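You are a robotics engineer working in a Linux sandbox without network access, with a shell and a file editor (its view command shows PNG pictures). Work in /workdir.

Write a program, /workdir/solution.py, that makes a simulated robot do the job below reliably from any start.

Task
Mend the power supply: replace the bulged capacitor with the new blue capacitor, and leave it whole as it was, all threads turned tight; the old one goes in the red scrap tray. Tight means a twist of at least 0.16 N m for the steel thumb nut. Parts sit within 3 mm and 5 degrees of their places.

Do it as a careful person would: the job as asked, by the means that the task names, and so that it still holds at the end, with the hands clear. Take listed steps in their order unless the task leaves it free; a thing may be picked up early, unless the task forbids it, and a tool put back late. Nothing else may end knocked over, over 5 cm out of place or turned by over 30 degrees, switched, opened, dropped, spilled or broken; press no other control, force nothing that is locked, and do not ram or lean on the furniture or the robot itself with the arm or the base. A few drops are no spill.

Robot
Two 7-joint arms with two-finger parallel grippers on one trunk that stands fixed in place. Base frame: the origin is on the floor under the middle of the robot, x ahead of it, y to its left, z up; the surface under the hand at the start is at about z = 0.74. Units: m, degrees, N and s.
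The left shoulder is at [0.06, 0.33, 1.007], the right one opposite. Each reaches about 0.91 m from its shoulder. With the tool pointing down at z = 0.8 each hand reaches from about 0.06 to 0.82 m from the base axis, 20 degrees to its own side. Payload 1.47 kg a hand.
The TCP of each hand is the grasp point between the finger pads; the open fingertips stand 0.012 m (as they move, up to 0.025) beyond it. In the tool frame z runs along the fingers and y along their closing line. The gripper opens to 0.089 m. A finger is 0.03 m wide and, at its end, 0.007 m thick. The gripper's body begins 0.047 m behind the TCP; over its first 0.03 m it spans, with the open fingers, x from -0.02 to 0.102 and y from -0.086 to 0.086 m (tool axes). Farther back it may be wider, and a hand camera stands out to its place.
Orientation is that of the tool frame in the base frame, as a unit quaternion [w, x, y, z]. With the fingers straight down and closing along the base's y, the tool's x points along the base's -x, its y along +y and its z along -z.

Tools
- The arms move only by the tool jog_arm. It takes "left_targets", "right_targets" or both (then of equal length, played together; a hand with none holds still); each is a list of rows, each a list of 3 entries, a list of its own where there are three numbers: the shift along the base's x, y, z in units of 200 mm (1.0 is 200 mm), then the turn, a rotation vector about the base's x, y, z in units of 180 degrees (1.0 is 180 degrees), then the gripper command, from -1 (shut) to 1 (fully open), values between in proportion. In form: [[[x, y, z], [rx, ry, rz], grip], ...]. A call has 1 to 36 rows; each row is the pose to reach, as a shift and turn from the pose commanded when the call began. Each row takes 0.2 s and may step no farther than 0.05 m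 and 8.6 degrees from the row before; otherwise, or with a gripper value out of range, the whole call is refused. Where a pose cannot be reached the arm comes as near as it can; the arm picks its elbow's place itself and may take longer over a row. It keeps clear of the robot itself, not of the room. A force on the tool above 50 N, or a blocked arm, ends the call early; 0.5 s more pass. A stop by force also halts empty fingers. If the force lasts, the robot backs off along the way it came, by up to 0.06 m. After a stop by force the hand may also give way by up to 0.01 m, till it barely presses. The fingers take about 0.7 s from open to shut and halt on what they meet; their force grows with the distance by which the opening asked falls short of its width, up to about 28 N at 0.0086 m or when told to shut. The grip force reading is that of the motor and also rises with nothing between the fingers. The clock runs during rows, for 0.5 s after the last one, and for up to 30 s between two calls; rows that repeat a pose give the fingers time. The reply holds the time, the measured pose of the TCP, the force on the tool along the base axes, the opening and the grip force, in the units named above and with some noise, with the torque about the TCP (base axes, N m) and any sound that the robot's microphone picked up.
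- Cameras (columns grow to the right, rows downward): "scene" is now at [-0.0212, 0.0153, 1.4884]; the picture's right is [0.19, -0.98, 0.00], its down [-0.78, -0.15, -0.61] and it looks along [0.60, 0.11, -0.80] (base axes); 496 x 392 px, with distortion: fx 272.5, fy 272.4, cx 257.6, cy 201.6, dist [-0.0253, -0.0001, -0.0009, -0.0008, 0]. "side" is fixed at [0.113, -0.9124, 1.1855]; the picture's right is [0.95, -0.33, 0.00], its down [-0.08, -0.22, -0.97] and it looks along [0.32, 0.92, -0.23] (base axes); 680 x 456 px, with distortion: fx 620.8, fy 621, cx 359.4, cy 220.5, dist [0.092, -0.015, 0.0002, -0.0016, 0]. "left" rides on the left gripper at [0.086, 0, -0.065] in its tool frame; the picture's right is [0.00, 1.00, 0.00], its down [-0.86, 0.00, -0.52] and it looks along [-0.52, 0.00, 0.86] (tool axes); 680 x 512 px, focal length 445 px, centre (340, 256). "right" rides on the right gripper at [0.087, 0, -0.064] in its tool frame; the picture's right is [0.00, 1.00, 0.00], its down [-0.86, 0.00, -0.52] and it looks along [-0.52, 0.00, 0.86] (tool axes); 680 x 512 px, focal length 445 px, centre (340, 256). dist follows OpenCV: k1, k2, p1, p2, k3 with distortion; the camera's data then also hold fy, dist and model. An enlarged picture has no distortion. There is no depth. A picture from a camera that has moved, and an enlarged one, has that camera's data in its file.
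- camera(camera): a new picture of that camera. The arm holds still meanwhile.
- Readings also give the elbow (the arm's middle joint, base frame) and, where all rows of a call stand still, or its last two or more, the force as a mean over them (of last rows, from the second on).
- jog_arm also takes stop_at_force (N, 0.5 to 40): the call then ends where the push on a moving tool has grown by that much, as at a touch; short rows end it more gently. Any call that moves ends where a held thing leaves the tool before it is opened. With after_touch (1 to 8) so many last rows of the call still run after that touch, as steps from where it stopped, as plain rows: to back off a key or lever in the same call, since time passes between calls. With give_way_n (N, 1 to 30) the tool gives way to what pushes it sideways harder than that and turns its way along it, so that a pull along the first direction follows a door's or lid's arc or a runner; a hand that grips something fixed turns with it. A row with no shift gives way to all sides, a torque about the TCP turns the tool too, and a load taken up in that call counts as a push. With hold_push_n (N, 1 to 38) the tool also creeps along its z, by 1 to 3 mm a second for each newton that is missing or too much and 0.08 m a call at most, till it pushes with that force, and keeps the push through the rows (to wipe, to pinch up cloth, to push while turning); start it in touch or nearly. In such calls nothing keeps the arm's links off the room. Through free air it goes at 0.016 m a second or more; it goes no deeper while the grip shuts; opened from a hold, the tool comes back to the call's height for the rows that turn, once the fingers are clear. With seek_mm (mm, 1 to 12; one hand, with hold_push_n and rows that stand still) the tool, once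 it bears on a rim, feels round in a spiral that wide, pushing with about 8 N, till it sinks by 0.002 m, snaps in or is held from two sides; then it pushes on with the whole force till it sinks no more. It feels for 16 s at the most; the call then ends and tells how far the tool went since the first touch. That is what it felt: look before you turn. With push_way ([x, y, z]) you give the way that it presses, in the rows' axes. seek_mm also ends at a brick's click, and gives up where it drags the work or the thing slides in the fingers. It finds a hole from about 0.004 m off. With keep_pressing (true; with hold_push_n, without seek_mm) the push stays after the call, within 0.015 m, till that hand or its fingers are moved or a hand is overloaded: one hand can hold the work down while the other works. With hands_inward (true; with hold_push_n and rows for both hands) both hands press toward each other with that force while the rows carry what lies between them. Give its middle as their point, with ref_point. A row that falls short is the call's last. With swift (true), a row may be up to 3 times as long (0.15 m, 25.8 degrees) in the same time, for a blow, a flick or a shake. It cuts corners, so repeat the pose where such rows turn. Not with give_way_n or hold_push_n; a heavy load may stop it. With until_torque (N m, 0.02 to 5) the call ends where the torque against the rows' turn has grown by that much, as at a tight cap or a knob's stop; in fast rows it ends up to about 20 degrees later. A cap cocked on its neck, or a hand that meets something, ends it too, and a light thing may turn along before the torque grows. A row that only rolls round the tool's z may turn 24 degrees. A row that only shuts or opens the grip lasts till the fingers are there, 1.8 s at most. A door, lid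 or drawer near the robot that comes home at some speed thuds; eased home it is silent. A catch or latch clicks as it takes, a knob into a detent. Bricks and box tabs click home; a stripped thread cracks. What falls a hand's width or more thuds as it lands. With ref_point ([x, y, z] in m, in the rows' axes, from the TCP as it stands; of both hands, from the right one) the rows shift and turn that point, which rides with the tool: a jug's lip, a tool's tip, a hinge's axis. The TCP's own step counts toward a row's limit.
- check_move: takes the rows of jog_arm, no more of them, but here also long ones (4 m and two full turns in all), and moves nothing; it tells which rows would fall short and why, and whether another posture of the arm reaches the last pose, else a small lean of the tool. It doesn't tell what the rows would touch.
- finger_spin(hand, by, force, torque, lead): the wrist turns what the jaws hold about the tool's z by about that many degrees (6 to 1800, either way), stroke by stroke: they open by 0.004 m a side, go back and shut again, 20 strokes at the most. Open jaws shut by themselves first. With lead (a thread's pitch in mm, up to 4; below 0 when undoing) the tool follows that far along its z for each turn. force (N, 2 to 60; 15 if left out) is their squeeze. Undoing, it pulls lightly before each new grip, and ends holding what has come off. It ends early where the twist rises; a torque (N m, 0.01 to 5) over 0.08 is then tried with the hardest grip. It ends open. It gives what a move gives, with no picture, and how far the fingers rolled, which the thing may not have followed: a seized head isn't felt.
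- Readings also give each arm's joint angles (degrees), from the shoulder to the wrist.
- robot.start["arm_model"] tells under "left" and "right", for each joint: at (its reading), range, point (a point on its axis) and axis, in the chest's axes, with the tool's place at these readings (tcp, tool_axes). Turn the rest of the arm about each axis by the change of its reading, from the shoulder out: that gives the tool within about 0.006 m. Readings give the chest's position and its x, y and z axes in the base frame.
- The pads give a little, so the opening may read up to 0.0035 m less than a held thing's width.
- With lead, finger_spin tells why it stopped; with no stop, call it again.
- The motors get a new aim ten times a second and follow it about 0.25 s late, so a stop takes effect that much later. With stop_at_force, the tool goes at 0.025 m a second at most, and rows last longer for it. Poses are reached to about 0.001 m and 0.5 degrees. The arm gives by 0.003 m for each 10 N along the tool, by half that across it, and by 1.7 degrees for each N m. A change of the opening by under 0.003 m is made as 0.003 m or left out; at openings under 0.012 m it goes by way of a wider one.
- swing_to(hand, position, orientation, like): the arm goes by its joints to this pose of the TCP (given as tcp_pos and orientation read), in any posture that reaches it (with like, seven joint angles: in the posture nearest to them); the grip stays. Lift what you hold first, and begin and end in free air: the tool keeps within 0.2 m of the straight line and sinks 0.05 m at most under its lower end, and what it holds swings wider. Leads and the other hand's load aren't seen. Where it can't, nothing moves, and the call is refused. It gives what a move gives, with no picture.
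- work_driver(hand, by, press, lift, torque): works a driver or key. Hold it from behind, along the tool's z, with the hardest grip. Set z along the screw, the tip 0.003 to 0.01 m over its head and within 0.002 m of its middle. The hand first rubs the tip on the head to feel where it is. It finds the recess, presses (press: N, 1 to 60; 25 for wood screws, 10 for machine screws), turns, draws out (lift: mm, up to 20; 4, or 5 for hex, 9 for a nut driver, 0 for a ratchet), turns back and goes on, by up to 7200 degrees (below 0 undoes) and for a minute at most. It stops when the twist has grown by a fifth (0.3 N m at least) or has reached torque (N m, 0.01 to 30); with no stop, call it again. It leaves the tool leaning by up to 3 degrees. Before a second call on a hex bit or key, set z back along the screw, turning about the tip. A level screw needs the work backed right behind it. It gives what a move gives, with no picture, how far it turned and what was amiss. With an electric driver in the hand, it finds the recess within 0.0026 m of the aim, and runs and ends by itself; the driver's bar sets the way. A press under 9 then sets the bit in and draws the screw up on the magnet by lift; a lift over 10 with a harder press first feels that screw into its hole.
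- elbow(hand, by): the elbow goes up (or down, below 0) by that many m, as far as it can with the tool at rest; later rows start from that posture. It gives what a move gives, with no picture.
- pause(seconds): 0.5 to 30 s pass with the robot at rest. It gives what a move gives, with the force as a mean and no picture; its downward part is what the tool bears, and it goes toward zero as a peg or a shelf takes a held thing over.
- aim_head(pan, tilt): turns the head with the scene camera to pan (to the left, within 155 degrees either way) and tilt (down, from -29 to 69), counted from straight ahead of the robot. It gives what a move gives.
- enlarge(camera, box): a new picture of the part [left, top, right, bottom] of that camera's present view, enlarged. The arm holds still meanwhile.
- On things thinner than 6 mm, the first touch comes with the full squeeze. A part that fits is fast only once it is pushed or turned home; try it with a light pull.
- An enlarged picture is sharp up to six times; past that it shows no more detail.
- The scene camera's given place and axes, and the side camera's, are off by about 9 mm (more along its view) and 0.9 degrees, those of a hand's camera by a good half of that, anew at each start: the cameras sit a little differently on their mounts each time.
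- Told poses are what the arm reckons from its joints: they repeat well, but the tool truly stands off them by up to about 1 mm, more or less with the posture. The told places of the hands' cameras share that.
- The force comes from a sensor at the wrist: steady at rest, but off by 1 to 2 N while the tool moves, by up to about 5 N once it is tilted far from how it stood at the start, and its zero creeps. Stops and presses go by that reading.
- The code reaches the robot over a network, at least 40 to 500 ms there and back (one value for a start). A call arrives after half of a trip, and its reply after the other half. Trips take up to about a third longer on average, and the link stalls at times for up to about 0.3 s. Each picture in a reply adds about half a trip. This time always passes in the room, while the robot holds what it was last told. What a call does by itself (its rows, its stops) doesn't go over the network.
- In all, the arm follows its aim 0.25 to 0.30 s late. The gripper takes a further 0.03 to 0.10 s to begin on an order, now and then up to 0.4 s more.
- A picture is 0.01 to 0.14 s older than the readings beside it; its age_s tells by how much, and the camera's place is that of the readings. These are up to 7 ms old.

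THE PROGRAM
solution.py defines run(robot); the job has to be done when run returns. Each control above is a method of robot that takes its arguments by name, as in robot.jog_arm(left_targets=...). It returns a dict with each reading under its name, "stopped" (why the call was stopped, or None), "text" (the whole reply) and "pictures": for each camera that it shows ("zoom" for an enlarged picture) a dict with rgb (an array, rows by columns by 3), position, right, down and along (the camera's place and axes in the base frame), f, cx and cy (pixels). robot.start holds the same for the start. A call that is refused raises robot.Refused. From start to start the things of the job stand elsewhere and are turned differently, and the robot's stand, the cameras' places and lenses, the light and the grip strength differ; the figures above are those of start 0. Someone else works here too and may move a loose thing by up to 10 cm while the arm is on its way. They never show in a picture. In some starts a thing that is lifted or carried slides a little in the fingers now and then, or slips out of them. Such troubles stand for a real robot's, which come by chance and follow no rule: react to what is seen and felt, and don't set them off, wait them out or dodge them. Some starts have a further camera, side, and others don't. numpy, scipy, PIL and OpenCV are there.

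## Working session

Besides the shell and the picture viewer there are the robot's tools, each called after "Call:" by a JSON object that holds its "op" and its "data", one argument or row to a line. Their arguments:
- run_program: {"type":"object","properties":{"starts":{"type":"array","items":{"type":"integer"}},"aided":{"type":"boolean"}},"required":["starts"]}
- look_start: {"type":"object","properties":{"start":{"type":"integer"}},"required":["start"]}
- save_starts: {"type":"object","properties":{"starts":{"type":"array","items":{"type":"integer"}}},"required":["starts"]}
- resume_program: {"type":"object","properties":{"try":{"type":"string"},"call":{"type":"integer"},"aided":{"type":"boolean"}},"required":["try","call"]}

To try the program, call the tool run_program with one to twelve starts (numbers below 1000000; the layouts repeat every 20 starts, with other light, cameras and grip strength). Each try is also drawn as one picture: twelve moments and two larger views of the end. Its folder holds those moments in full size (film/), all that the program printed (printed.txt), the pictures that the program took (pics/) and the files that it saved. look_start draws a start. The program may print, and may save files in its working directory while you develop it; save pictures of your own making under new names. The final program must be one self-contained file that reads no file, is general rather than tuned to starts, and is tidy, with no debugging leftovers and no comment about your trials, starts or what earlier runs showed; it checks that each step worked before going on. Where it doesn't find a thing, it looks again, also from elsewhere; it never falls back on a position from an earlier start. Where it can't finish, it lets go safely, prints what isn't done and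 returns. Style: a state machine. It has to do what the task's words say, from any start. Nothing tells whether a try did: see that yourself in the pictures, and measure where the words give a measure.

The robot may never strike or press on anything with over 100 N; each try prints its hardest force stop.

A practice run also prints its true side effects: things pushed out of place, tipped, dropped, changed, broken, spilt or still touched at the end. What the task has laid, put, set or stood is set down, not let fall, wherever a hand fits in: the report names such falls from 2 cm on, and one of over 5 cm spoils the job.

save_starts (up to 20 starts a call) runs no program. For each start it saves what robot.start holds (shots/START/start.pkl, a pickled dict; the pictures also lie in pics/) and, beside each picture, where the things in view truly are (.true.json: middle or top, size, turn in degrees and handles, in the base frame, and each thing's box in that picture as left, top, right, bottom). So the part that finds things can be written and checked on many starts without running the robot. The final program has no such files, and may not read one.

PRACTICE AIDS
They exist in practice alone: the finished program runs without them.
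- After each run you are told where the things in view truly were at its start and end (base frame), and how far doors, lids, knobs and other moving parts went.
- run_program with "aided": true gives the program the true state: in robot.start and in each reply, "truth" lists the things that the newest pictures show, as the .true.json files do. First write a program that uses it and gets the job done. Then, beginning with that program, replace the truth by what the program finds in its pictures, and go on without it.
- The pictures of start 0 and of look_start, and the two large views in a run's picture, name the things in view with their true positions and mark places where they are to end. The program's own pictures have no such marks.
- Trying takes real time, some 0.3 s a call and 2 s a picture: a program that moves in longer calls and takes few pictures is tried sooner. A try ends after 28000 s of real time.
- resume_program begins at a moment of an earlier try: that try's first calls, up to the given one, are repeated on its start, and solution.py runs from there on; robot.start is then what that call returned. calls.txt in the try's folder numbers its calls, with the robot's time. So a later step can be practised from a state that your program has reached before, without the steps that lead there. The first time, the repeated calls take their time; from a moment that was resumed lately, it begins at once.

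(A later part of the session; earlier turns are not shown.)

```bash
cd /workdir && cat src/10_head.py src/20_arm.py
```

```text
"""Replace the bulged capacitor of the power supply and close the supply up again.

Lengths are in m, angles in degrees, places in the robot's base frame. The sizes below describe the parts
and the gripper; where things stand is always taken from the cameras.
"""
import itertools
import math
from collections import Counter
from contextlib import suppress
from dataclasses import dataclass, replace
from enum import Enum, auto

import cv2
import numpy as np
from scipy import ndimage
from scipy.optimize import least_squares
from scipy.spatial.transform import Rotation

BENCH_Z = 0.74
TRAY_FLOOR_Z = BENCH_Z + 0.004
DECK_Z = BENCH_Z + 0.051
CAP_TOP_Z = BENCH_Z + 0.098
COVER_TOP_Z = BENCH_Z + 0.111
STUD_TIP_Z = BENCH_Z + 0.120
NUT_TOP_Z = BENCH_Z + 0.125
STUD_SPAN, SOCKET_PITCH, HOLE_RADIUS = 0.164, 0.046, 0.004
CAP_RADIUS, CAP_LENGTH, CAP_DISC_RADIUS = 0.0135, 0.054, 0.0104
PLUG_RADIUS, PLUG_LENGTH = 0.0065, 0.010
NUT_RADIUS, NUT_HEIGHT, NUT_BORE_RADIUS, THREAD_PITCH = 0.01176, 0.014, 0.003, 0.001
NUT_HEAD_HEIGHT, NUT_COLLAR_RADIUS = 0.01, 0.007
TIGHT, SURELY_TIGHT, WELL_TIGHT = 0.16, 0.18, 0.23

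JAW_OPEN = 0.0888
HOVER, ELBOW_ROOM = 0.065, 0.05
HAND_CAMERA = np.array([0.086, 0.0, -0.065])
UP = np.array([0.0, 0.0, 1.0])
UPRIGHT, LYING, UPTURNED = 0, 90, 180
LEANING = 45, 135
PAST_BALANCE = 62


class Trouble(Exception):
    """A step did not work; the state machine decides what follows."""


# ---------------------------------------------------------------- geometry

def heading(angle):
    return np.array([math.cos(math.radians(angle)), math.sin(math.radians(angle)), 0.0])


def bearing(vector):
    return math.degrees(math.atan2(vector[1], vector[0]))


def wrap(angle, period=360.0):
    return (angle + period / 2) % period - period / 2


def turn(vector):
    """Rotation matrix of a rotation vector given in degrees."""
    return Rotation.from_rotvec(np.asarray(vector, float), degrees=True).as_matrix()


def turn_between(start, end):
    """Rotation vector in degrees that takes one set of axes to another."""
    return Rotation.from_matrix(end @ start.T).as_rotvec(degrees=True)


def at_height(point, z):
    return np.array([point[0], point[1], z])


def flat_distance(a, b):
    return math.hypot(a[0] - b[0], a[1] - b[1])


@dataclass(frozen=True, eq=False)
class Pose:
    """A frame: its origin and its axes as columns."""
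    pos: np.ndarray
    axes: np.ndarray

    @staticmethod
    def level(pos, yaw=0.0):
        return Pose(np.asarray(pos, float), turn(UP * yaw))

    @property
    def yaw(self):
        return bearing(self.axes[:, 0])

    def outer(self, points):
        """Points given in this frame, in the base frame."""
        return np.asarray(points, float) @ self.axes.T + self.pos

    def inner(self, points):
        """Points given in the base frame, in this frame."""
        return (np.asarray(points, float) - self.pos) @ self.axes

    def __matmul__(self, other):
        return Pose(self.outer(other.pos), self.axes @ other.axes)

    def inverse(self):
        return Pose(self.inner(np.zeros(3)), self.axes.T)

    def moved(self, shift=(0, 0, 0), rotation=(0, 0, 0)):
        return Pose(self.pos + shift, turn(rotation) @ self.axes)

    def at(self, z):
        return Pose(at_height(self.pos, z), self.axes)

    def near(self, other, distance, angle):
        return np.linalg.norm(self.pos - other.pos) < distance and np.linalg.norm(turn_between(self.axes, other.axes)) < angle


def line(start, end, step):
    """Poses after start, straight to a point."""
    count = math.ceil(np.linalg.norm(end - start.pos) / step)
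    return [start.moved((end - start.pos) * t) for t in np.linspace(0, 1, count + 1)[1:]]


def pace(chain, step, swing):
    """Rows along a dense chain of poses after its first: the level stretches thinned out, the climbs split up."""
    rows = chain[:1]
    for pose, after in zip(chain[1:], chain[2:] + [None]):
        if not (after and rows[-1].pos[2] == pose.pos[2] == after.pos[2] and after.near(rows[-1], step, swing)):
            rows += line(Pose(rows[-1].pos, pose.axes), pose.pos, step)[:-1] + [pose]
    return rows[1:]


def screw(start, centre, angle, swing, lead=THREAD_PITCH):
    """Poses from start round the vertical through centre, rising as on a right-hand thread."""
    angles = np.linspace(0, angle, math.ceil(abs(angle) / swing) + 1)
    return [Pose(centre + turn(UP * a) @ (start.pos - centre) + UP * lead * a / 360, turn(UP * a) @ start.axes) for a in angles]


def tool_axes(yaw, pitch=0.0):
    """Fingers down with the camera behind them as seen along yaw; pitch lifts the camera."""
    return turn(UP * yaw) @ turn([0, pitch, 0]) @ np.diag([-1.0, 1.0, -1.0])


def split_axes(axes):
    """Split a tool orientation into a yaw and the lean (a level rotation vector) that follows it."""
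    normal = np.cross(-UP, axes[:, 2])
    lean = normal / max(np.linalg.norm(normal), 1e-9) * math.degrees(math.acos(np.clip(-axes[2, 2], -1, 1)))
    return bearing(-(turn(-lean) @ axes)[:, 0]), lean


def circle(radius, z=0.0, x=0.0, count=32):
    angles = np.linspace(0, 2 * math.pi, count, endpoint=False)
    return np.stack([x + radius * np.cos(angles), radius * np.sin(angles), np.full(count, z)], axis=1)


def oblong(length, width, z=0.0, corner=0.0):
    """The outline of a level rectangle, with its corners cut back by corner."""
    points = [[x * (length / 2 - corner * cut), y * (width / 2 - corner * (1 - cut)), z]
              for x, y in ((1, 1), (-1, 1), (-1, -1), (1, -1)) for cut in ((0, 1)[::x * y] if corner else (0,))]
    return np.array(points)


def lattice(xs, ys, zs):
    return np.array(list(itertools.product(xs, ys, zs)), float)


def tip_length(width):
    """How far the fingertips stand beyond the TCP at this opening."""
    return math.sqrt(0.055 ** 2 - (width / 2 - 0.009) ** 2) - 0.0299


def finger_points(width, side):
    """Outline of one finger and its links in the tool frame, from the tip back."""
    gap, tip = width / 2, tip_length(width)
    finger = [(0.015, gap + depth, tip - back) for back, thick in ((0, 0.007), (0.01, 0.013), (0.026, 0.013), (0.042, 0.015))
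              for depth in (0, thick)]
    links = [(0.011, gap + 0.015 + t * (min(0.036, 0.071 - gap)), (tip - 0.040) * (1 - t) - 0.048 * t) for t in (0.3, 0.65, 1)]
    return np.array([(x * across, side * y, z) for x, y, z in finger + links for across in (-1, 0, 1)])


HAND_BODY = np.vstack([lattice((-0.026, 0, 0.026), np.linspace(-0.052, 0.052, 5), (-0.047,)),
                       lattice((-0.038, 0.038), np.linspace(-0.052, 0.052, 5), (-0.08, -0.115, -0.15)),
                       lattice((-0.057,), (-0.017, 0.017), (-0.084, -0.12)),
                       lattice((0.05, 0.08, 0.109), (-0.022, 0, 0.022), (-0.064, -0.10)),
                       lattice((-0.05, 0.05), (-0.05, 0.05), (-0.19, -0.24, -0.29))])


def pinch_points(width, opening):
    """Points in the room that the fingertips sweep as they shut from an opening to a width."""
    across = np.linspace(width / 2 + 0.001, opening / 2, 4)
    return lattice((-0.013, 0, 0.013), (*across, *-across), tip_length(width) - np.array([0.002, 0.012]))


def hand_points(width):
    """Points on the surface of the whole hand in the tool frame: fingers, body, camera and wrist."""
    return np.vstack([finger_points(width, 1), finger_points(width, -1), HAND_BODY])


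# ---------------------------------------------------------------- the robot

class Link:
    """Passes calls to the robot and keeps its latest readings."""

    def __init__(self, robot):
        self.robot = robot
        self.readings = robot.start

    def call(self, name, **arguments):
        try:
            reply = getattr(self.robot, name)(**arguments)
        except self.robot.Refused as refusal:
            raise Trouble(f"{name} was refused: {refusal}") from refusal
        if "left_tcp_pos" in reply:
            self.readings = reply
        return reply


class Arm:
    STRETCH, WRIST_OFFSET, WRIST_TO_TCP = 0.649, 0.076, 0.247

    def __init__(self, link, side):
        self.link, self.side = link, side
        self.sign = 1 if side == "left" else -1
        start = link.robot.start
        self.shoulder = np.array(start["chest position"]) + start["arm_model"][side]["point"][0]
        self.opening = JAW_OPEN
        self.load_width = None
        self.mount = np.zeros(6)
        self.supply = None
        self.aim, self.samples = self.pose, 1.0

    def reading(self, name):
        return np.array(self.link.readings[f"{self.side}_{name}"], float)

    @property
    def pose(self):
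        return Pose(self.reading("tcp_pos"), Rotation.from_quat(np.roll(self.reading("orientation"), -1)).as_matrix())

    @property
    def width(self):
        return float(self.reading("gripper_width"))

    @property
    def support(self):
        """The upward force on the tool."""
        return float(self.reading("force")[2])

    @property
    def loaded(self):
        return self.load_width is not None and self.width > max(self.load_width - 0.007, 0.002)

    @property
    def rest_pose(self):
        place = self.shoulder + [0.27, 0.11 * self.sign, 0.07]
        return Pose(place, tool_axes(self.easy_yaw(place)))

    def easy_yaw(self, point):
        """The yaw that leaves the last joint in the middle of its range over this point."""
        return bearing(point - self.shoulder) + 180

    def wrist_angle(self, pose):
        """About how far the last joint stands from its middle in this pose (counter-clockwise from above)."""
        return wrap(split_axes(pose.axes)[0] - self.easy_yaw(pose.outer([0, 0, -self.WRIST_TO_TCP])))

    def spare_reach(self, pose):
        """How much farther the arm could stretch in this pose."""
        inward, along = self.shoulder - pose.outer([0, 0, -self.WRIST_TO_TCP]), pose.axes[:, 2]
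        across = at_height(inward, 0.0) - along * (at_height(inward, 0.0) @ along)
        return self.STRETCH - np.linalg.norm(inward - self.WRIST_OFFSET * across / np.linalg.norm(across))

    def strain(self, pose, lift=0.0):
        """How awkward a pose is, also when raised by lift; infinite where the arm should not go."""
        spare = min(self.spare_reach(pose), self.spare_reach(pose.moved(UP * lift)))
        wrist, middle = abs(self.wrist_angle(pose)), pose.outer([0, 0, -self.WRIST_TO_TCP])
        if (spare < 0.01 or wrist > 150 or flat_distance(middle, self.shoulder) < 0.24 or middle[0] < 0.22
                or middle[1] * self.sign < -0.25):
            return math.inf
        return max(0.0, 0.08 - spare) * 15 + max(0.0, wrist - 100) / 60

    def way_to(self, pose):
        """A small cost for the way from the present pose."""
        now = self.pose
        swing = abs(self.wrist_angle(pose) - self.wrist_angle(now))
        return 0.5 * flat_distance(now.pos, pose.pos) + min(swing, 40) / 150 + swing / 1000

    def drawn_in(self, pose):
        """The pose, moved toward the shoulder as far as it takes to reach it."""
        for _ in range(3):
            pose = pose.moved(heading(self.easy_yaw(pose.pos)) * max(0.0, 0.015 - self.spare_reach(pose)))
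        return pose

    def route(self, start, end, step=0.04, swing=8.0):
        """Poses after start up to end, turning the way that keeps the last joint in its range."""
        (yaw0, lean0), (yaw1, lean1) = split_axes(start.axes), split_axes(end.axes)
        joint = self.sign * self.reading("joint angles")[6]
        wanted = self.wrist_angle(end) - joint + wrap(self.easy_yaw(end.pos) - self.easy_yaw(start.pos))
        spin = wanted + wrap(yaw1 - yaw0 - wanted)
        count = math.ceil(max(np.linalg.norm(end.pos - start.pos) / step, 1e-6,
                              math.hypot(spin, 1.3 * np.linalg.norm(lean1 - lean0)) / swing))
        return [Pose(start.pos + (end.pos - start.pos) * t, turn(lean0 + (lean1 - lean0) * t) @ tool_axes(yaw0 + spin * t))
                for t in np.linspace(0, 1, count + 1)[1:]]

    def follow(self, path, **options):
        """Go from the present aim through poses. Tells whether a stop that was asked for ended the way."""
        grip = float(np.clip(2 * self.opening / JAW_OPEN - 1, -1, 1))
        for first in range(0, len(path), 36):
            origin, rows, last = self.aim, [], np.zeros(3)
            for pose in path[first:first + 36]:
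                rotation = turn_between(origin.axes, pose.axes)
                if np.linalg.norm(rotation - last) > 180:
                    rotation *= 1 - 360 / np.linalg.norm(rotation)
                rows.append([((pose.pos - origin.pos) / 0.2).tolist(), (rotation / 180).tolist(), grip])
                last = rotation
            stopped = self.link.call("jog_arm", **{f"{self.side}_targets": rows}, **options)["stopped"]
            self.reckon(pose, bool(stopped) or "hold_push_n" in options)
            if self.load_width is not None and not self.loaded:
                raise Trouble(f"the load left the {self.side} hand")
            if stopped and not {"stop_at_force", "until_torque", "seek_mm"} & set(options):
                raise Trouble(f"the {self.side} arm was stopped: {stopped}")
            if stopped or not self.aim.near(pose, 0.008, 3):
                return bool(stopped)
        return False

    def reckon(self, aim, cut_short):
        """Keep track of the pose that the arm aims at. Every move ends a little off it, so readings are averaged."""
        pose = self.pose
        if cut_short or not pose.near(aim, 0.0035, 1.5):
            aim, self.samples = pose, 0.5
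        elif aim is not self.aim and np.linalg.norm(self.reading("force")) < 2.5:
            self.samples = min(self.samples + 1, 5)
            aim = aim.moved((pose.pos - aim.pos) / self.samples, turn_between(aim.axes, pose.axes) / self.samples)
        self.aim = aim

    def rise(self, height, step=0.02):
        self.follow(line(self.aim, self.aim.pos + UP * height, step))

    def feel(self, goal, gentle=0.008, force=3.0):
        """Line up with a pose and go straight down or up to it, the last stretch slowly. Tells whether it met something."""
        for _ in range(2):
            start = goal.at(self.aim.pos[2])
            way = goal.pos - start.pos
            turning_point = start.moved(way * max(0.0, 1 - gentle / max(np.linalg.norm(way), 1e-6)))
            path = self.route(self.aim, start, step=0.02) + line(start, turning_point.pos, 0.02) + line(turning_point, goal.pos, 0.0012)
            if not self.follow(path, stop_at_force=force):
                return False
            if abs(goal.pos[2] - self.pose.pos[2]) < gentle + 0.001:
                break
        return True

    def press(self, force, rows=4, **options):
        """Push straight down with a force."""
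        self.follow([self.aim] * rows, hold_push_n=force, push_way=(-UP).tolist(), **options)

    def raise_elbow(self):
        """Bring the elbow back over the line from shoulder to wrist, where the joints have most room."""
        across = np.cross(UP, heading(self.easy_yaw(self.pose.outer([0, 0, -self.WRIST_TO_TCP]))))
        if abs((self.reading("elbow") - self.shoulder) @ across) > 0.085:
            self.link.call("elbow", hand=self.side, by=0.2)
            self.reckon(self.aim, False)

    @property
    def twisted(self):
        """Whether the first joint has wound itself round toward its end."""
        return abs(self.reading("joint angles")[0]) > 115

    def untwist(self):
        """Go up and swing into the plain posture there, if the robot finds a way."""
        pose = self.drawn_in(self.aim.at(max(self.aim.pos[2], BENCH_Z + 0.29)))
        self.follow(line(self.aim, pose.pos, 0.03))
        plain = [-self.sign * bearing(pose.pos - self.shoulder), 0, 0, 110, 0, 70, self.sign * self.wrist_angle(pose)]
        with suppress(Trouble):
            self.link.call("swing_to", hand=self.side, position=pose.pos.tolist(), like=plain,
                           orientation=np.roll(Rotation.from_matrix(pose.axes).as_quat(), 1).tolist())
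        self.reckon(self.pose, True)

    def jaws(self, opening):
        self.opening, self.load_width = opening, None
        self.follow([self.aim])

    def squeeze(self, least, most):
        """Shut the jaws on a thing whose width lies in this range."""
        self.jaws(0.0)
        if not max(least - 0.005, 0.002) < self.width < most + 0.002:
            raise Trouble(f"the {self.side} jaws stand at {self.width * 1000:.0f} mm, not at {most * 1000:.0f}")

    def look(self, at_load=False, load=()):
        """Take a picture. For one of the load the arm first comes to rest; otherwise fingers and load are masked out."""
        if at_load:
            self.link.call("pause", seconds=0.5)
        data = self.link.call("camera", camera=self.side)["pictures"][self.side]
        blinds = [] if at_load else [finger_points(self.width, 1), finger_points(self.width, -1), *load]
        return Picture(data, self.mount, [self.pose.outer(blind) for blind in blinds])
```

```bash
cd /workdir && cat src/30_picture.py src/35_shapes.py src/40_calib.py src/45_find.py
```

```text
# ---------------------------------------------------------------- pictures

def paint(hue, spread, saturation):
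    """Make a test that rates pixels from 0 to 1 for having this colour."""
    def rate(rgb):
        hsv = cv2.cvtColor(np.ascontiguousarray(rgb, np.float32) / 255, cv2.COLOR_RGB2HSV)
        near = 1 - (np.abs(wrap(hsv[..., 0] - hue)) - spread) / 6
        return np.clip(np.minimum(near, (hsv[..., 1] - saturation) / 0.08), 0, 1)
    return rate


GREEN, RED, BLUE = paint(138, 38, 0.1), paint(6, 12, 0.42), paint(229, 11, 0.42)
WOOD, BROWN, YELLOW = paint(35, 12, 0.28), paint(24, 16, 0.2), paint(49, 12, 0.4)


@dataclass(eq=False)
class Shape:
    """How a thing looks: convex solids and rims about the middle of its top, its colour, its symmetry.

    Rims face up; each of the marks comes with the way that it faces.
    """
    solids: list
    rims: list
    colour: object = None
    period: float = 0.0
    least_merit: float = 0.55
    marks: tuple = ()

    @property
    def size(self):
        return max(np.linalg.norm(solid, axis=1).max() for solid in self.solids)

    @property
    def height(self):
        return -min(solid[:, 2].min() for solid in self.solids)

    def silhouettes(self, pose, eye):
        """For each solid, the corners on its outline as seen from eye."""
        return [solid[cv2.convexHull(np.float32(cast(pose.outer(solid), eye, pose.pos[2]) - pose.pos[:2]),
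                                     returnPoints=False)[:, 0]] for solid in self.solids]

    def edges(self, pose, eye, spacing):
        """Points on the edges that show from eye, in the thing's frame, and their normals as cast on its level."""
        outlines = self.silhouettes(pose, eye)
        hulls = [np.float32(cast(pose.outer(line), eye, pose.pos[2]) - pose.pos[:2]) for line in outlines]
        marks = [mark for mark, way in [*((rim, UP) for rim in self.rims), *self.marks] if (pose.inner(eye) - mark[0]) @ way > 0]
        points, onward = [], []
        for index, line in enumerate(outlines + marks):
            others = [hull for other, hull in enumerate(hulls) if index < len(hulls) and other != index]
            for a, b in zip(line, np.roll(line, -1, axis=0)):
                count = math.ceil(np.linalg.norm(b - a) / spacing)
                middle = cast(pose.outer((a + b) / 2), eye, pose.pos[2]) - pose.pos[:2]
                if all(cv2.pointPolygonTest(hull, tuple(middle), False) < 0 for hull in others):
                    points += [a + (b - a) * (i + 0.5) / count for i in range(count)]
                    onward += [(b - a) / np.linalg.norm(b - a) * 1e-4] * count
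        points = np.array(points)
        along = cast(pose.outer(points + onward), eye, pose.pos[2]) - cast(pose.outer(points), eye, pose.pos[2])
        return points, along[:, ::-1] * [1, -1] / np.maximum(np.linalg.norm(along, axis=1, keepdims=True), 1e-12)


def cast(points, eye, z):
    """Where the lines of sight from eye through the points meet the level z."""
    rays = np.asarray(points) - eye
    return eye[:2] + rays[..., :2] * ((z - eye[2]) / np.minimum(rays[..., 2:], -1e-3))


@dataclass
class Sighting:
    """A fitted pose, the share of its edges that the picture bears out, the share in view, the share with its colour."""
    shape: Shape
    pose: Pose
    support: float
    seen: float
    tint: float

    @property
    def merit(self):
        return self.support * min(self.seen / 0.4, 1) * min(self.tint / 0.25, 1)

    @property
    def sure(self):
        return self.merit > self.shape.least_merit


class Picture:
    """A picture and its camera; mount is the measured error of the told camera pose, in the camera's axes.

    What lies in the blinds is ignored, and so is what a screen of known things hides.
    """

    def __init__(self, data, mount=np.zeros(6), blinds=()):
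        self.data, self.screen = data, None
        self.rgb = cv2.GaussianBlur(data["rgb"].astype(np.float32), (0, 0), 0.8)
        self.remount(mount)
        self.clear = np.pad(np.ones(np.array(self.rgb.shape[:2]) - 6, np.float32), 3)
        for blind in blinds:
            cv2.fillConvexPoly(self.clear, cv2.convexHull(np.int32(self.project(blind).clip(-9999, 9999))), 0)
        self.clear = cv2.erode(self.clear, np.ones((7, 7)))

    def remount(self, mount):
        told = np.array([self.data["right"], self.data["down"], self.data["along"]], float).T
        self.eye = np.array(self.data["position"], float) + told @ mount[:3]
        self.axes = told @ turn(mount[3:])

    def project(self, points):
        """Pixels (column, row) of points given as an array [..., 3]."""
        local = (np.asarray(points) - self.eye) @ self.axes
        depth = np.maximum(local[..., 2], 1e-4)
        x, y = local[..., 0] / depth, local[..., 1] / depth
        if "dist" in self.data:
            k1, k2, p1, p2, k3 = self.data["dist"]
            r = np.minimum(x * x + y * y, 3.0)
            gain = 1 + k1 * r + k2 * r ** 2 + k3 * r ** 3
            x, y = (x * gain + 2 * p1 * x * y + p2 * (r + 2 * x * x),
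                    y * gain + p1 * (r + 2 * y * y) + 2 * p2 * x * y)
        return np.stack([self.data["cx"] + self.data["f"] * x,
                         self.data["cy"] + self.data.get("fy", self.data["f"]) * y], axis=-1)

    def grain(self, points):
        """The size of a pixel at the points."""
        return np.maximum((np.asarray(points) - self.eye) @ self.axes[:, 2], 0.02) / self.data["f"]

    def sample(self, points, blur=0.0):
        """Colours at a two-dimensional array of points, and whether each of them is in plain view."""
        pixels = np.float32(self.project(points).clip(-9999, 9999))
        rgb = cv2.GaussianBlur(self.rgb, (0, 0), blur) if blur > 0.5 else self.rgb
        return (cv2.remap(rgb, pixels, None, cv2.INTER_LINEAR, borderMode=cv2.BORDER_REPLICATE),
                cv2.remap(self.clear, pixels, None, cv2.INTER_NEAREST))

    def plan(self, frame, half, pitch):
        """The picture laid on a frame's plane, 2 * half + 1 cells square, with x along the columns."""
        steps = np.arange(-half, half + 1) * pitch
        cells = np.stack([*np.meshgrid(steps, steps), np.zeros((len(steps), len(steps)))], axis=-1)
        return self.sample(frame.outer(cells), 0.4 * pitch / self.grain(frame.pos))

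    def scan(self, shape, guess, radius, swing, allowed=None, count=1, coarse=0.0):
        """The poses within radius and swing of the guess whose outline and colour match best, each after its score."""
        size = shape.size
        pitch = min(max(size / 24, min(radius / 50, 0.0014)), 0.002, radius / 12) if shape.period else 0.0008
        pitch = max(pitch, radius / 200, 0.7 * self.grain(guess.pos), coarse)
        arm, reach = math.ceil(1.25 * size / pitch) + 4, math.ceil(radius / pitch)
        rgb, clear = self.plan(Pose.level(guess.pos), arm + reach, pitch)
        dx, dy = (ndimage.gaussian_filter(np.sqrt(rgb), (1, 1, 0), order=order) for order in ((0, 1, 0), (1, 0, 0)))
        weight = cv2.erode(clear, np.ones((3, 3))) / ((dx * dx + dy * dy).sum(2) + 0.01)
        tint = (shape.colour(rgb) - 0.3) * clear if shape.colour else 0 * clear
        field = np.float32(np.stack([(dx * dx - dy * dy).sum(2) * weight, 2 * (dx * dy).sum(2) * weight, tint], axis=-1))
        offsets = np.stack(np.meshgrid(*[np.arange(-reach, reach + 1) * pitch] * 2, [0.0]), axis=-1)[:, :, 0]
        swing = min(swing, shape.period / 2)
        poses = [guess.moved(rotation=UP * yaw)
                 for yaw in np.linspace(-swing, swing, 2 * math.ceil(math.radians(swing) * size / pitch / 2) + 1)]
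        scores = np.array([cv2.matchTemplate(field, self.stencil(shape, pose, arm, pitch), cv2.TM_CCORR) for pose in poses])
        best = scores.max(axis=0)
        peaks = np.argwhere(best == ndimage.maximum_filter(best, 7))
        peaks = peaks[np.argsort(-best[tuple(peaks.T)])[:60]]
        peaks = (peaks[allowed(guess.pos + offsets[tuple(peaks.T)])] if allowed else peaks)[:count]
        return [(best[row, column], poses[scores[:, row, column].argmax()].moved(offsets[row, column])) for row, column in peaks]

    def find(self, shape, guess, radius, swing=0, allowed=None, **options):
        """The sighting near the guess that the picture bears out best."""
        def within(places):
            near = np.linalg.norm(places - guess.pos, axis=-1) < radius + 0.002
            return near & allowed(places) if allowed else near

        tile = 2 * radius if shape.period else min(2 * radius, np.linalg.norm(guess.pos - self.eye) / 4)
        steps = np.arange(-round(radius / tile - 0.01), round(radius / tile - 0.01) + 1) * tile
        peaks = [peak for shift in lattice(steps, steps, (0,)) if np.linalg.norm(shift) < radius + 0.7 * tile
                 for peak in self.scan(shape, guess.moved(shift), tile / 2, swing, within, count=4)]
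        poses = [pose for _, pose in sorted(peaks, key=lambda peak: -peak[0])[:2 if radius < 0.03 else 4]]
        if shape.period and radius > 0.03:
            poses = [self.scan(shape, pose, 0.015, 8)[0][1] for pose in poses]
        sightings = [self.fit(shape, pose, **options) for pose in poses or [guess]]
        return max((replace(sighting, support=0.0) if allowed and not allowed(sighting.pose.pos[None])[0] else sighting
                    for sighting in sightings), key=lambda sighting: sighting.merit)

    def find_askew(self, other, shape, guess, radius=0.16):
        """Sightings of a plate at any height and tilt, from this and another picture of the same place."""
        singles = []
        for picture in (self, other):
            peaks = [peak for z in BENCH_Z + np.arange(0.005, 0.13, 0.025)
                     for peak in picture.scan(shape, guess.at(z), radius, 180, count=3, coarse=0.003)]
            singles += [picture.fit_askew(shape, pose) for _, pose in sorted(peaks, key=lambda peak: -peak[0])[:8]]
        return [self.fit_askew(shape, single.pose, other) for single in sorted(singles, key=lambda single: -single.merit)[:10]]

    def fit_askew(self, shape, pose, *also):
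        return self.fit(shape, pose, (16, 10, 6, 3, 2), free_height=True, tilts=pose.axes.T[:2], also=also)

    def stencil(self, shape, pose, arm, pitch):
        """What scan expects of a pose: the direction of its edges, and its colour inside them but not around."""
        def cells(points):
            flat = cast(pose.outer(points), self.eye, pose.pos[2]) - pose.pos[:2]
            return np.int32(np.round(flat / pitch + arm))

        stencil = np.zeros((2 * arm + 1, 2 * arm + 1, 3), np.float32)
        points, normals = shape.edges(pose, self.eye, pitch)
        (columns, rows), (nx, ny) = cells(points).clip(0, 2 * arm).T, normals.T
        np.add.at(stencil[..., :2], (rows, columns), np.stack([nx * nx - ny * ny, 2 * nx * ny], axis=1) / len(points))
        inside = np.zeros(stencil.shape[:2], np.uint8)
        cv2.fillConvexPoly(inside, cells(shape.silhouettes(pose, self.eye)[0]), 1)
        around = cv2.dilate(inside, np.ones((9, 9))) - inside
        stencil[..., 2] = inside / inside.sum() - 0.5 * around / max(around.sum(), 1)
        return stencil

    def fit(self, shape, pose, reaches=(5, 3, 2), free_height=False, tilts=(), also=()):
        """Draw a pose onto the nearest edges, here and in the pictures of also.

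        reaches are the half widths of the search in pixels, tilts the axes about which the pose may tip.
        """
        pivots = np.array([UP * (shape.period > 0), *tilts])
        for reach in reaches:
            matches = [EdgeMatch(picture, shape, pose, reach) for picture in (self, *also)]

            def shifted(change):
                return pose.moved(change[:3] * [0.001, 0.001, 0.001 * free_height], change[3:] @ pivots)

            def misfit(change):
                trial = shifted(change)
                return np.concatenate([*(match.weight * match.errors(trial) for match in matches), 0.05 * change])

            pose = shifted(least_squares(misfit, np.zeros(3 + len(pivots)), loss="cauchy", f_scale=reach / 4, max_nfev=12).x)
        borne_out, seen, total = sum(match.counts(pose) for match in matches)
        body = shape.solids[0]
        inside = (body + np.roll(body, 1, axis=0) + body.mean(axis=0)) / 3
        tint = max(picture.share(shape.colour, pose, inside) for picture in (self, *also)) if shape.colour else 1.0
        return Sighting(shape, pose, math.sqrt((borne_out / np.maximum(seen, 1)).prod()), (seen / total).min(), tint)

    def share(self, colour, pose, points):
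        """How much of what shows of these points of a frame has the colour."""
        rgb, clear = self.sample(pose.outer(points)[None])
        return float((colour(rgb) * clear).sum() / max(clear.sum(), 1))


class EdgeMatch:
    """The edges of a shape in some pose, each point with the strongest change of colour within reach pixels of it."""

    def __init__(self, picture, shape, pose, reach):
        self.eye, self.level = picture.eye, pose.pos[2]
        self.points, self.normals = shape.edges(pose, self.eye, min(shape.size / 16, 0.002))
        flat = cast(pose.outer(self.points), self.eye, self.level)
        spots, across = np.insert(flat, 2, self.level, axis=1), np.insert(self.normals, 2, 0, axis=1)
        self.grain = np.maximum(picture.grain(spots), min(reach, 5) * 1e-4)
        steps = np.arange(-reach - 1, reach + 1.1, 0.5)
        lines = spots[:, None] + np.outer(self.grain, steps)[..., None] * across[:, None]
        along = (np.cross(across, UP) * self.grain[:, None])[:, None]
        samples = [picture.sample(lines + along * side) for side in (-1.5, 0, 1.5)]
        profile, self.seen = sum(rgb for rgb, _ in samples) / 3, samples[1][1].min(axis=1) > 0
        if picture.screen:
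            self.seen &= picture.screen.shows(pose.outer(self.points), self.eye)
        contrast = np.linalg.norm(profile[:, 2:] - profile[:, :-2], axis=2)
        peak = 1 + (contrast * np.exp(-(steps[1:-1] / reach) ** 2 / 2))[:, 1:-1].argmax(axis=1)
        before, top, after = (contrast[np.arange(len(peak)), peak + side] for side in (-1, 0, 1))
        offset = steps[1:-1][peak] + 0.25 * np.clip((before - after) / np.minimum(before - 2 * top + after, -1e-6), -2, 2)
        self.found = flat + self.normals * (offset * self.grain)[:, None]
        self.weight = self.seen * np.clip(top / 8, 0, 1)

    def errors(self, pose):
        """By how many pixels each point of a pose misses the edge found for it."""
        return ((cast(pose.outer(self.points), self.eye, self.level) - self.found) * self.normals).sum(axis=1) / self.grain

    def counts(self, pose):
        """How many points are borne out, in view and there at all; each for the edges across and along the shape."""
        lengthwise = (self.normals @ heading(pose.yaw)[:2]) ** 2
        kinds = [self.weight * (np.abs(self.errors(pose)) < 1.2), self.seen, np.ones(len(self.seen))]
        return np.array(kinds) @ np.array([lengthwise, 1 - lengthwise]).T



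def slab(length, width, height, colour=None, holes=(), period=180, corner=0.0):
    top = oblong(length, width, corner=corner)
    return Shape([np.vstack([top, top - UP * height])], [top, *holes], colour, period)


def can(top, colour=None):
    """A capacitor whose sleeve ends at top: lying, it is known by its colour; standing, by its bare metal disc."""
    body = [circle(CAP_DISC_RADIUS + 0.0015, top), circle(CAP_RADIUS, top - 0.002), circle(CAP_RADIUS, PLUG_LENGTH - CAP_LENGTH + 0.001)]
    plug = [circle(PLUG_RADIUS, PLUG_LENGTH - CAP_LENGTH), circle(PLUG_RADIUS, -CAP_LENGTH)]
    return Shape([np.vstack(body), np.vstack(plug)], [] if colour else [circle(CAP_DISC_RADIUS, top)], colour, 360 if colour else 0)


STUD_HOLES = [circle(HOLE_RADIUS, x=side * STUD_SPAN / 2, count=24) for side in (-1, 1)]
HOLE = Shape([circle(HOLE_RADIUS, count=24)], [])
COVER = slab(0.2, 0.056, 0.06, GREEN, STUD_HOLES)
STRIP = slab(0.19, 0.047, 0.004, RED, STUD_HOLES)
BAR = slab(0.184, 0.028, 0.006, None, STUD_HOLES)
LABEL = oblong(0.1, 0.02) - [0, 0.0017, 0]  # on both sides of the cover, a little toward its opening
COVER_ON_SIDE = slab(0.2, 0.06, 0.056, GREEN, [LABEL])
COVER_UPTURNED = slab(0.2, 0.056, 0.06, GREEN)
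PLATES = COVER, STRIP, BAR, COVER_ON_SIDE, COVER_UPTURNED
TRAY = slab(0.1265, 0.0965, 0.028, RED, corner=0.003)
BLOCK = slab(0.07, 0.07, 0.018, WOOD, [circle(0.007)], period=90)
NUT = Shape([np.vstack([circle(NUT_RADIUS), circle(NUT_RADIUS, -NUT_HEAD_HEIGHT)]),
             np.vstack([circle(NUT_COLLAR_RADIUS, -NUT_HEAD_HEIGHT), circle(NUT_COLLAR_RADIUS, -NUT_HEIGHT)])],
            [circle(NUT_RADIUS), circle(NUT_BORE_RADIUS)], least_merit=0.62,
            marks=((circle(NUT_RADIUS, -NUT_HEAD_HEIGHT), -UP), (circle(NUT_COLLAR_RADIUS, -NUT_HEIGHT), -UP),
                   (circle(NUT_BORE_RADIUS, -NUT_HEIGHT), -UP)))
KNURL = tuple((np.array([point - UP * 0.001, point - UP * 0.009]), point) for point in circle(NUT_RADIUS, count=12))
LYING_NUT = replace(NUT, period=360, marks=NUT.marks + KNURL)
NEW_CAP, LYING_NEW_CAP = can(0.0), can(0.0, BLUE)
OLD_CAP, LYING_OLD_CAP = can(-0.0035), can(-0.0035, BROWN)


def stud_places(supply, z):
    return supply.at(z).outer([[-STUD_SPAN / 2, 0, 0], [STUD_SPAN / 2, 0, 0]])


def adjust_mount(pictures, supply):
    """Find the error of a hand camera's told pose, and the supply's frame, from the nuts in several pictures.

    The first picture has to show the whole cover, whose long edges give the supply's yaw.
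    """
    mount = np.zeros(6)
    for radius in (0.025, 0.004):
        marks = []
        for picture in pictures:
            picture.remount(mount)
            for index, place in enumerate(stud_places(supply, NUT_TOP_Z)):
                if picture.sample(place[None, None])[1].all():
                    nut = picture.find(NUT, Pose.level(place), radius, free_height=True)
                    if nut.sure and nut.seen > 0.7:
                        marks.append((picture, index, picture.project(nut.pose.pos)))
        if len(marks) < 5:
            raise Trouble("the nuts did not show in enough pictures")

        def unpack(values):
            return values[:6] * ([0.001] * 3 + [1] * 3), supply.moved([values[6] / 1000, values[7] / 1000, 0], UP * values[8])

        def misfit(values):
            trial_mount, trial_supply = unpack(values)
            errors = [values[:3] / 15, values[3:6] / 2]
            for picture, index, pixel in marks:
                picture.remount(trial_mount)
                errors.append(picture.project(stud_places(trial_supply, NUT_TOP_Z)[index]) - pixel)
            return np.concatenate(errors)

        result = least_squares(misfit, least_squares(misfit, np.zeros(9), loss="soft_l1").x, loss="cauchy")
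        mount, supply = unpack(result.x)
    pictures[0].remount(mount)
    skew = wrap(pictures[0].fit(COVER, supply.at(COVER_TOP_Z)).pose.yaw - supply.yaw)
    best_known = stud_places(supply, 0.0)[Counter(index for _, index, _ in marks).most_common(1)[0][0]]
    return mount, screw(supply, best_known, skew, 90, lead=0)[-1]


def bench_edge(picture, supply, outward, across):
    """How far the bench goes on from the supply's middle: the first step in colour that runs right across."""
    distances = np.arange(0.16, 0.6, 0.003)
    rgb, clear = picture.sample(at_height(supply.pos, BENCH_Z) + distances[:, None, None] * outward
                                + np.linspace(*across, 40)[:, None] * np.cross(UP, outward))
    steps = np.linalg.norm(np.log(rgb[4:] + 8) - np.log(rgb[:-4] + 8), axis=2) + (1 - clear[4:])
    crossing = np.quantile(steps, 0.35, axis=1)
    first = int(np.argmax(crossing > min(0.2, crossing.max() / 2)))
    return distances[2 + first + int(crossing[first:first + 5].argmax())]


def hole_shows(picture, plate):
    """Whether a stud hole stands out from the top of a plate in this pose."""
    for side in (-1, 1):
        rgb, clear = picture.sample(plate.outer([circle(radius, x=side * STUD_SPAN / 2) for radius in (0.0015, 0.007)]))
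        inside, around = np.median(rgb, axis=1)
        if clear.all() and np.linalg.norm(inside - around) > 0.3 * np.linalg.norm(around) + 2 * rgb[1].std(axis=0).max():
            return True
    return False


def cover_face(pictures, sighting):
    """A sighting of the cover with the shape for the face that is up: a side with its label, the top, or the opening."""
    label = lattice(np.linspace(-0.045, 0.045, 19), (-0.006, 0, 0.006), (0,))
    if any(picture.share(YELLOW, sighting.pose, label) > 0.3 for picture in pictures):
        return max((pictures[0].fit_askew(COVER_ON_SIDE, sighting.pose @ Pose.level([0, 0, 0], flip), pictures[1])
                    for flip in (0, 180)), key=lambda seen: seen.merit)
    return sighting if any(hole_shows(picture, sighting.pose) for picture in pictures) else replace(sighting, shape=COVER_UPTURNED)


def fallen_plate(pictures, shape, guess):
    """Sightings of a plate in two pictures; flat on the bench if that fits as well as any other way."""
    sightings = pictures[0].find_askew(pictures[1], shape, guess)
    sightings = [cover_face(pictures, sighting) for sighting in sightings] if shape is COVER else sightings
    best = max(sightings, key=lambda sighting: sighting.merit)
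    level = Pose.level(at_height(best.pose.pos, BENCH_Z + best.shape.height), best.pose.yaw)
    flat = pictures[0].fit(best.shape, level, also=pictures[1:])
    sightings = [flat] if flat.merit > best.merit - 0.08 and flat.pose.near(best.pose, 0.006, 15) else sightings
    return [sighting for sighting in sightings if sighting.merit > 0.48]


def cross_pose(picture, cap):
    """An upright capacitor's pose as the cross on its top gives it, turned by as little as fits; None in glare."""
    pitch, arm, reach = 0.0002, 32, 12
    grey = picture.plan(cap, arm + reach, pitch)[0].mean(axis=2)
    darkness = np.float32(np.log((cv2.morphologyEx(grey, cv2.MORPH_CLOSE, np.ones((9, 9))) + 5) / (grey + 5)))
    x, y = np.meshgrid(*[np.arange(-arm, arm + 1)] * 2)
    angles, scores = np.arange(-45, 45, 0.5), []
    for cos, sin, _ in map(heading, angles + 45):
        lines = np.exp(-np.minimum(abs(x * cos + y * sin), abs(x * sin - y * cos)) ** 2 / 2) * (np.hypot(x, y) < arm)
        scores.append(cv2.matchTemplate(darkness, np.float32(lines), cv2.TM_CCOEFF_NORMED))
    index, row, column = np.unravel_index(np.argmax(scores), np.shape(scores))
    if scores[index][row, column] < 0.45:
        return None
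    return cap @ Pose.level([(column - reach) * pitch, (row - reach) * pitch, 0], angles[index])


def stripe_pose(picture, cap):
    """An upright capacitor's pose with x toward its stripe, which lies between two arms of the cross; None in glare."""
    cap = cross_pose(picture, cap)
    if cap is None:
        return None
    sides = [cap @ Pose.level([0, 0, -0.0004], angle) for angle in (0, 90, 180, 270)]
    paleness = [np.median(picture.sample(side.outer(lattice((0.0112, 0.0118), np.linspace(-0.002, 0.002, 7), (0,)))[None])[0][..., 0])
                for side in sides]
    return sides[int(np.argmax(paleness))].at(cap.pos[2]) if max(paleness) > 1.5 * sorted(paleness)[-2] else None
```

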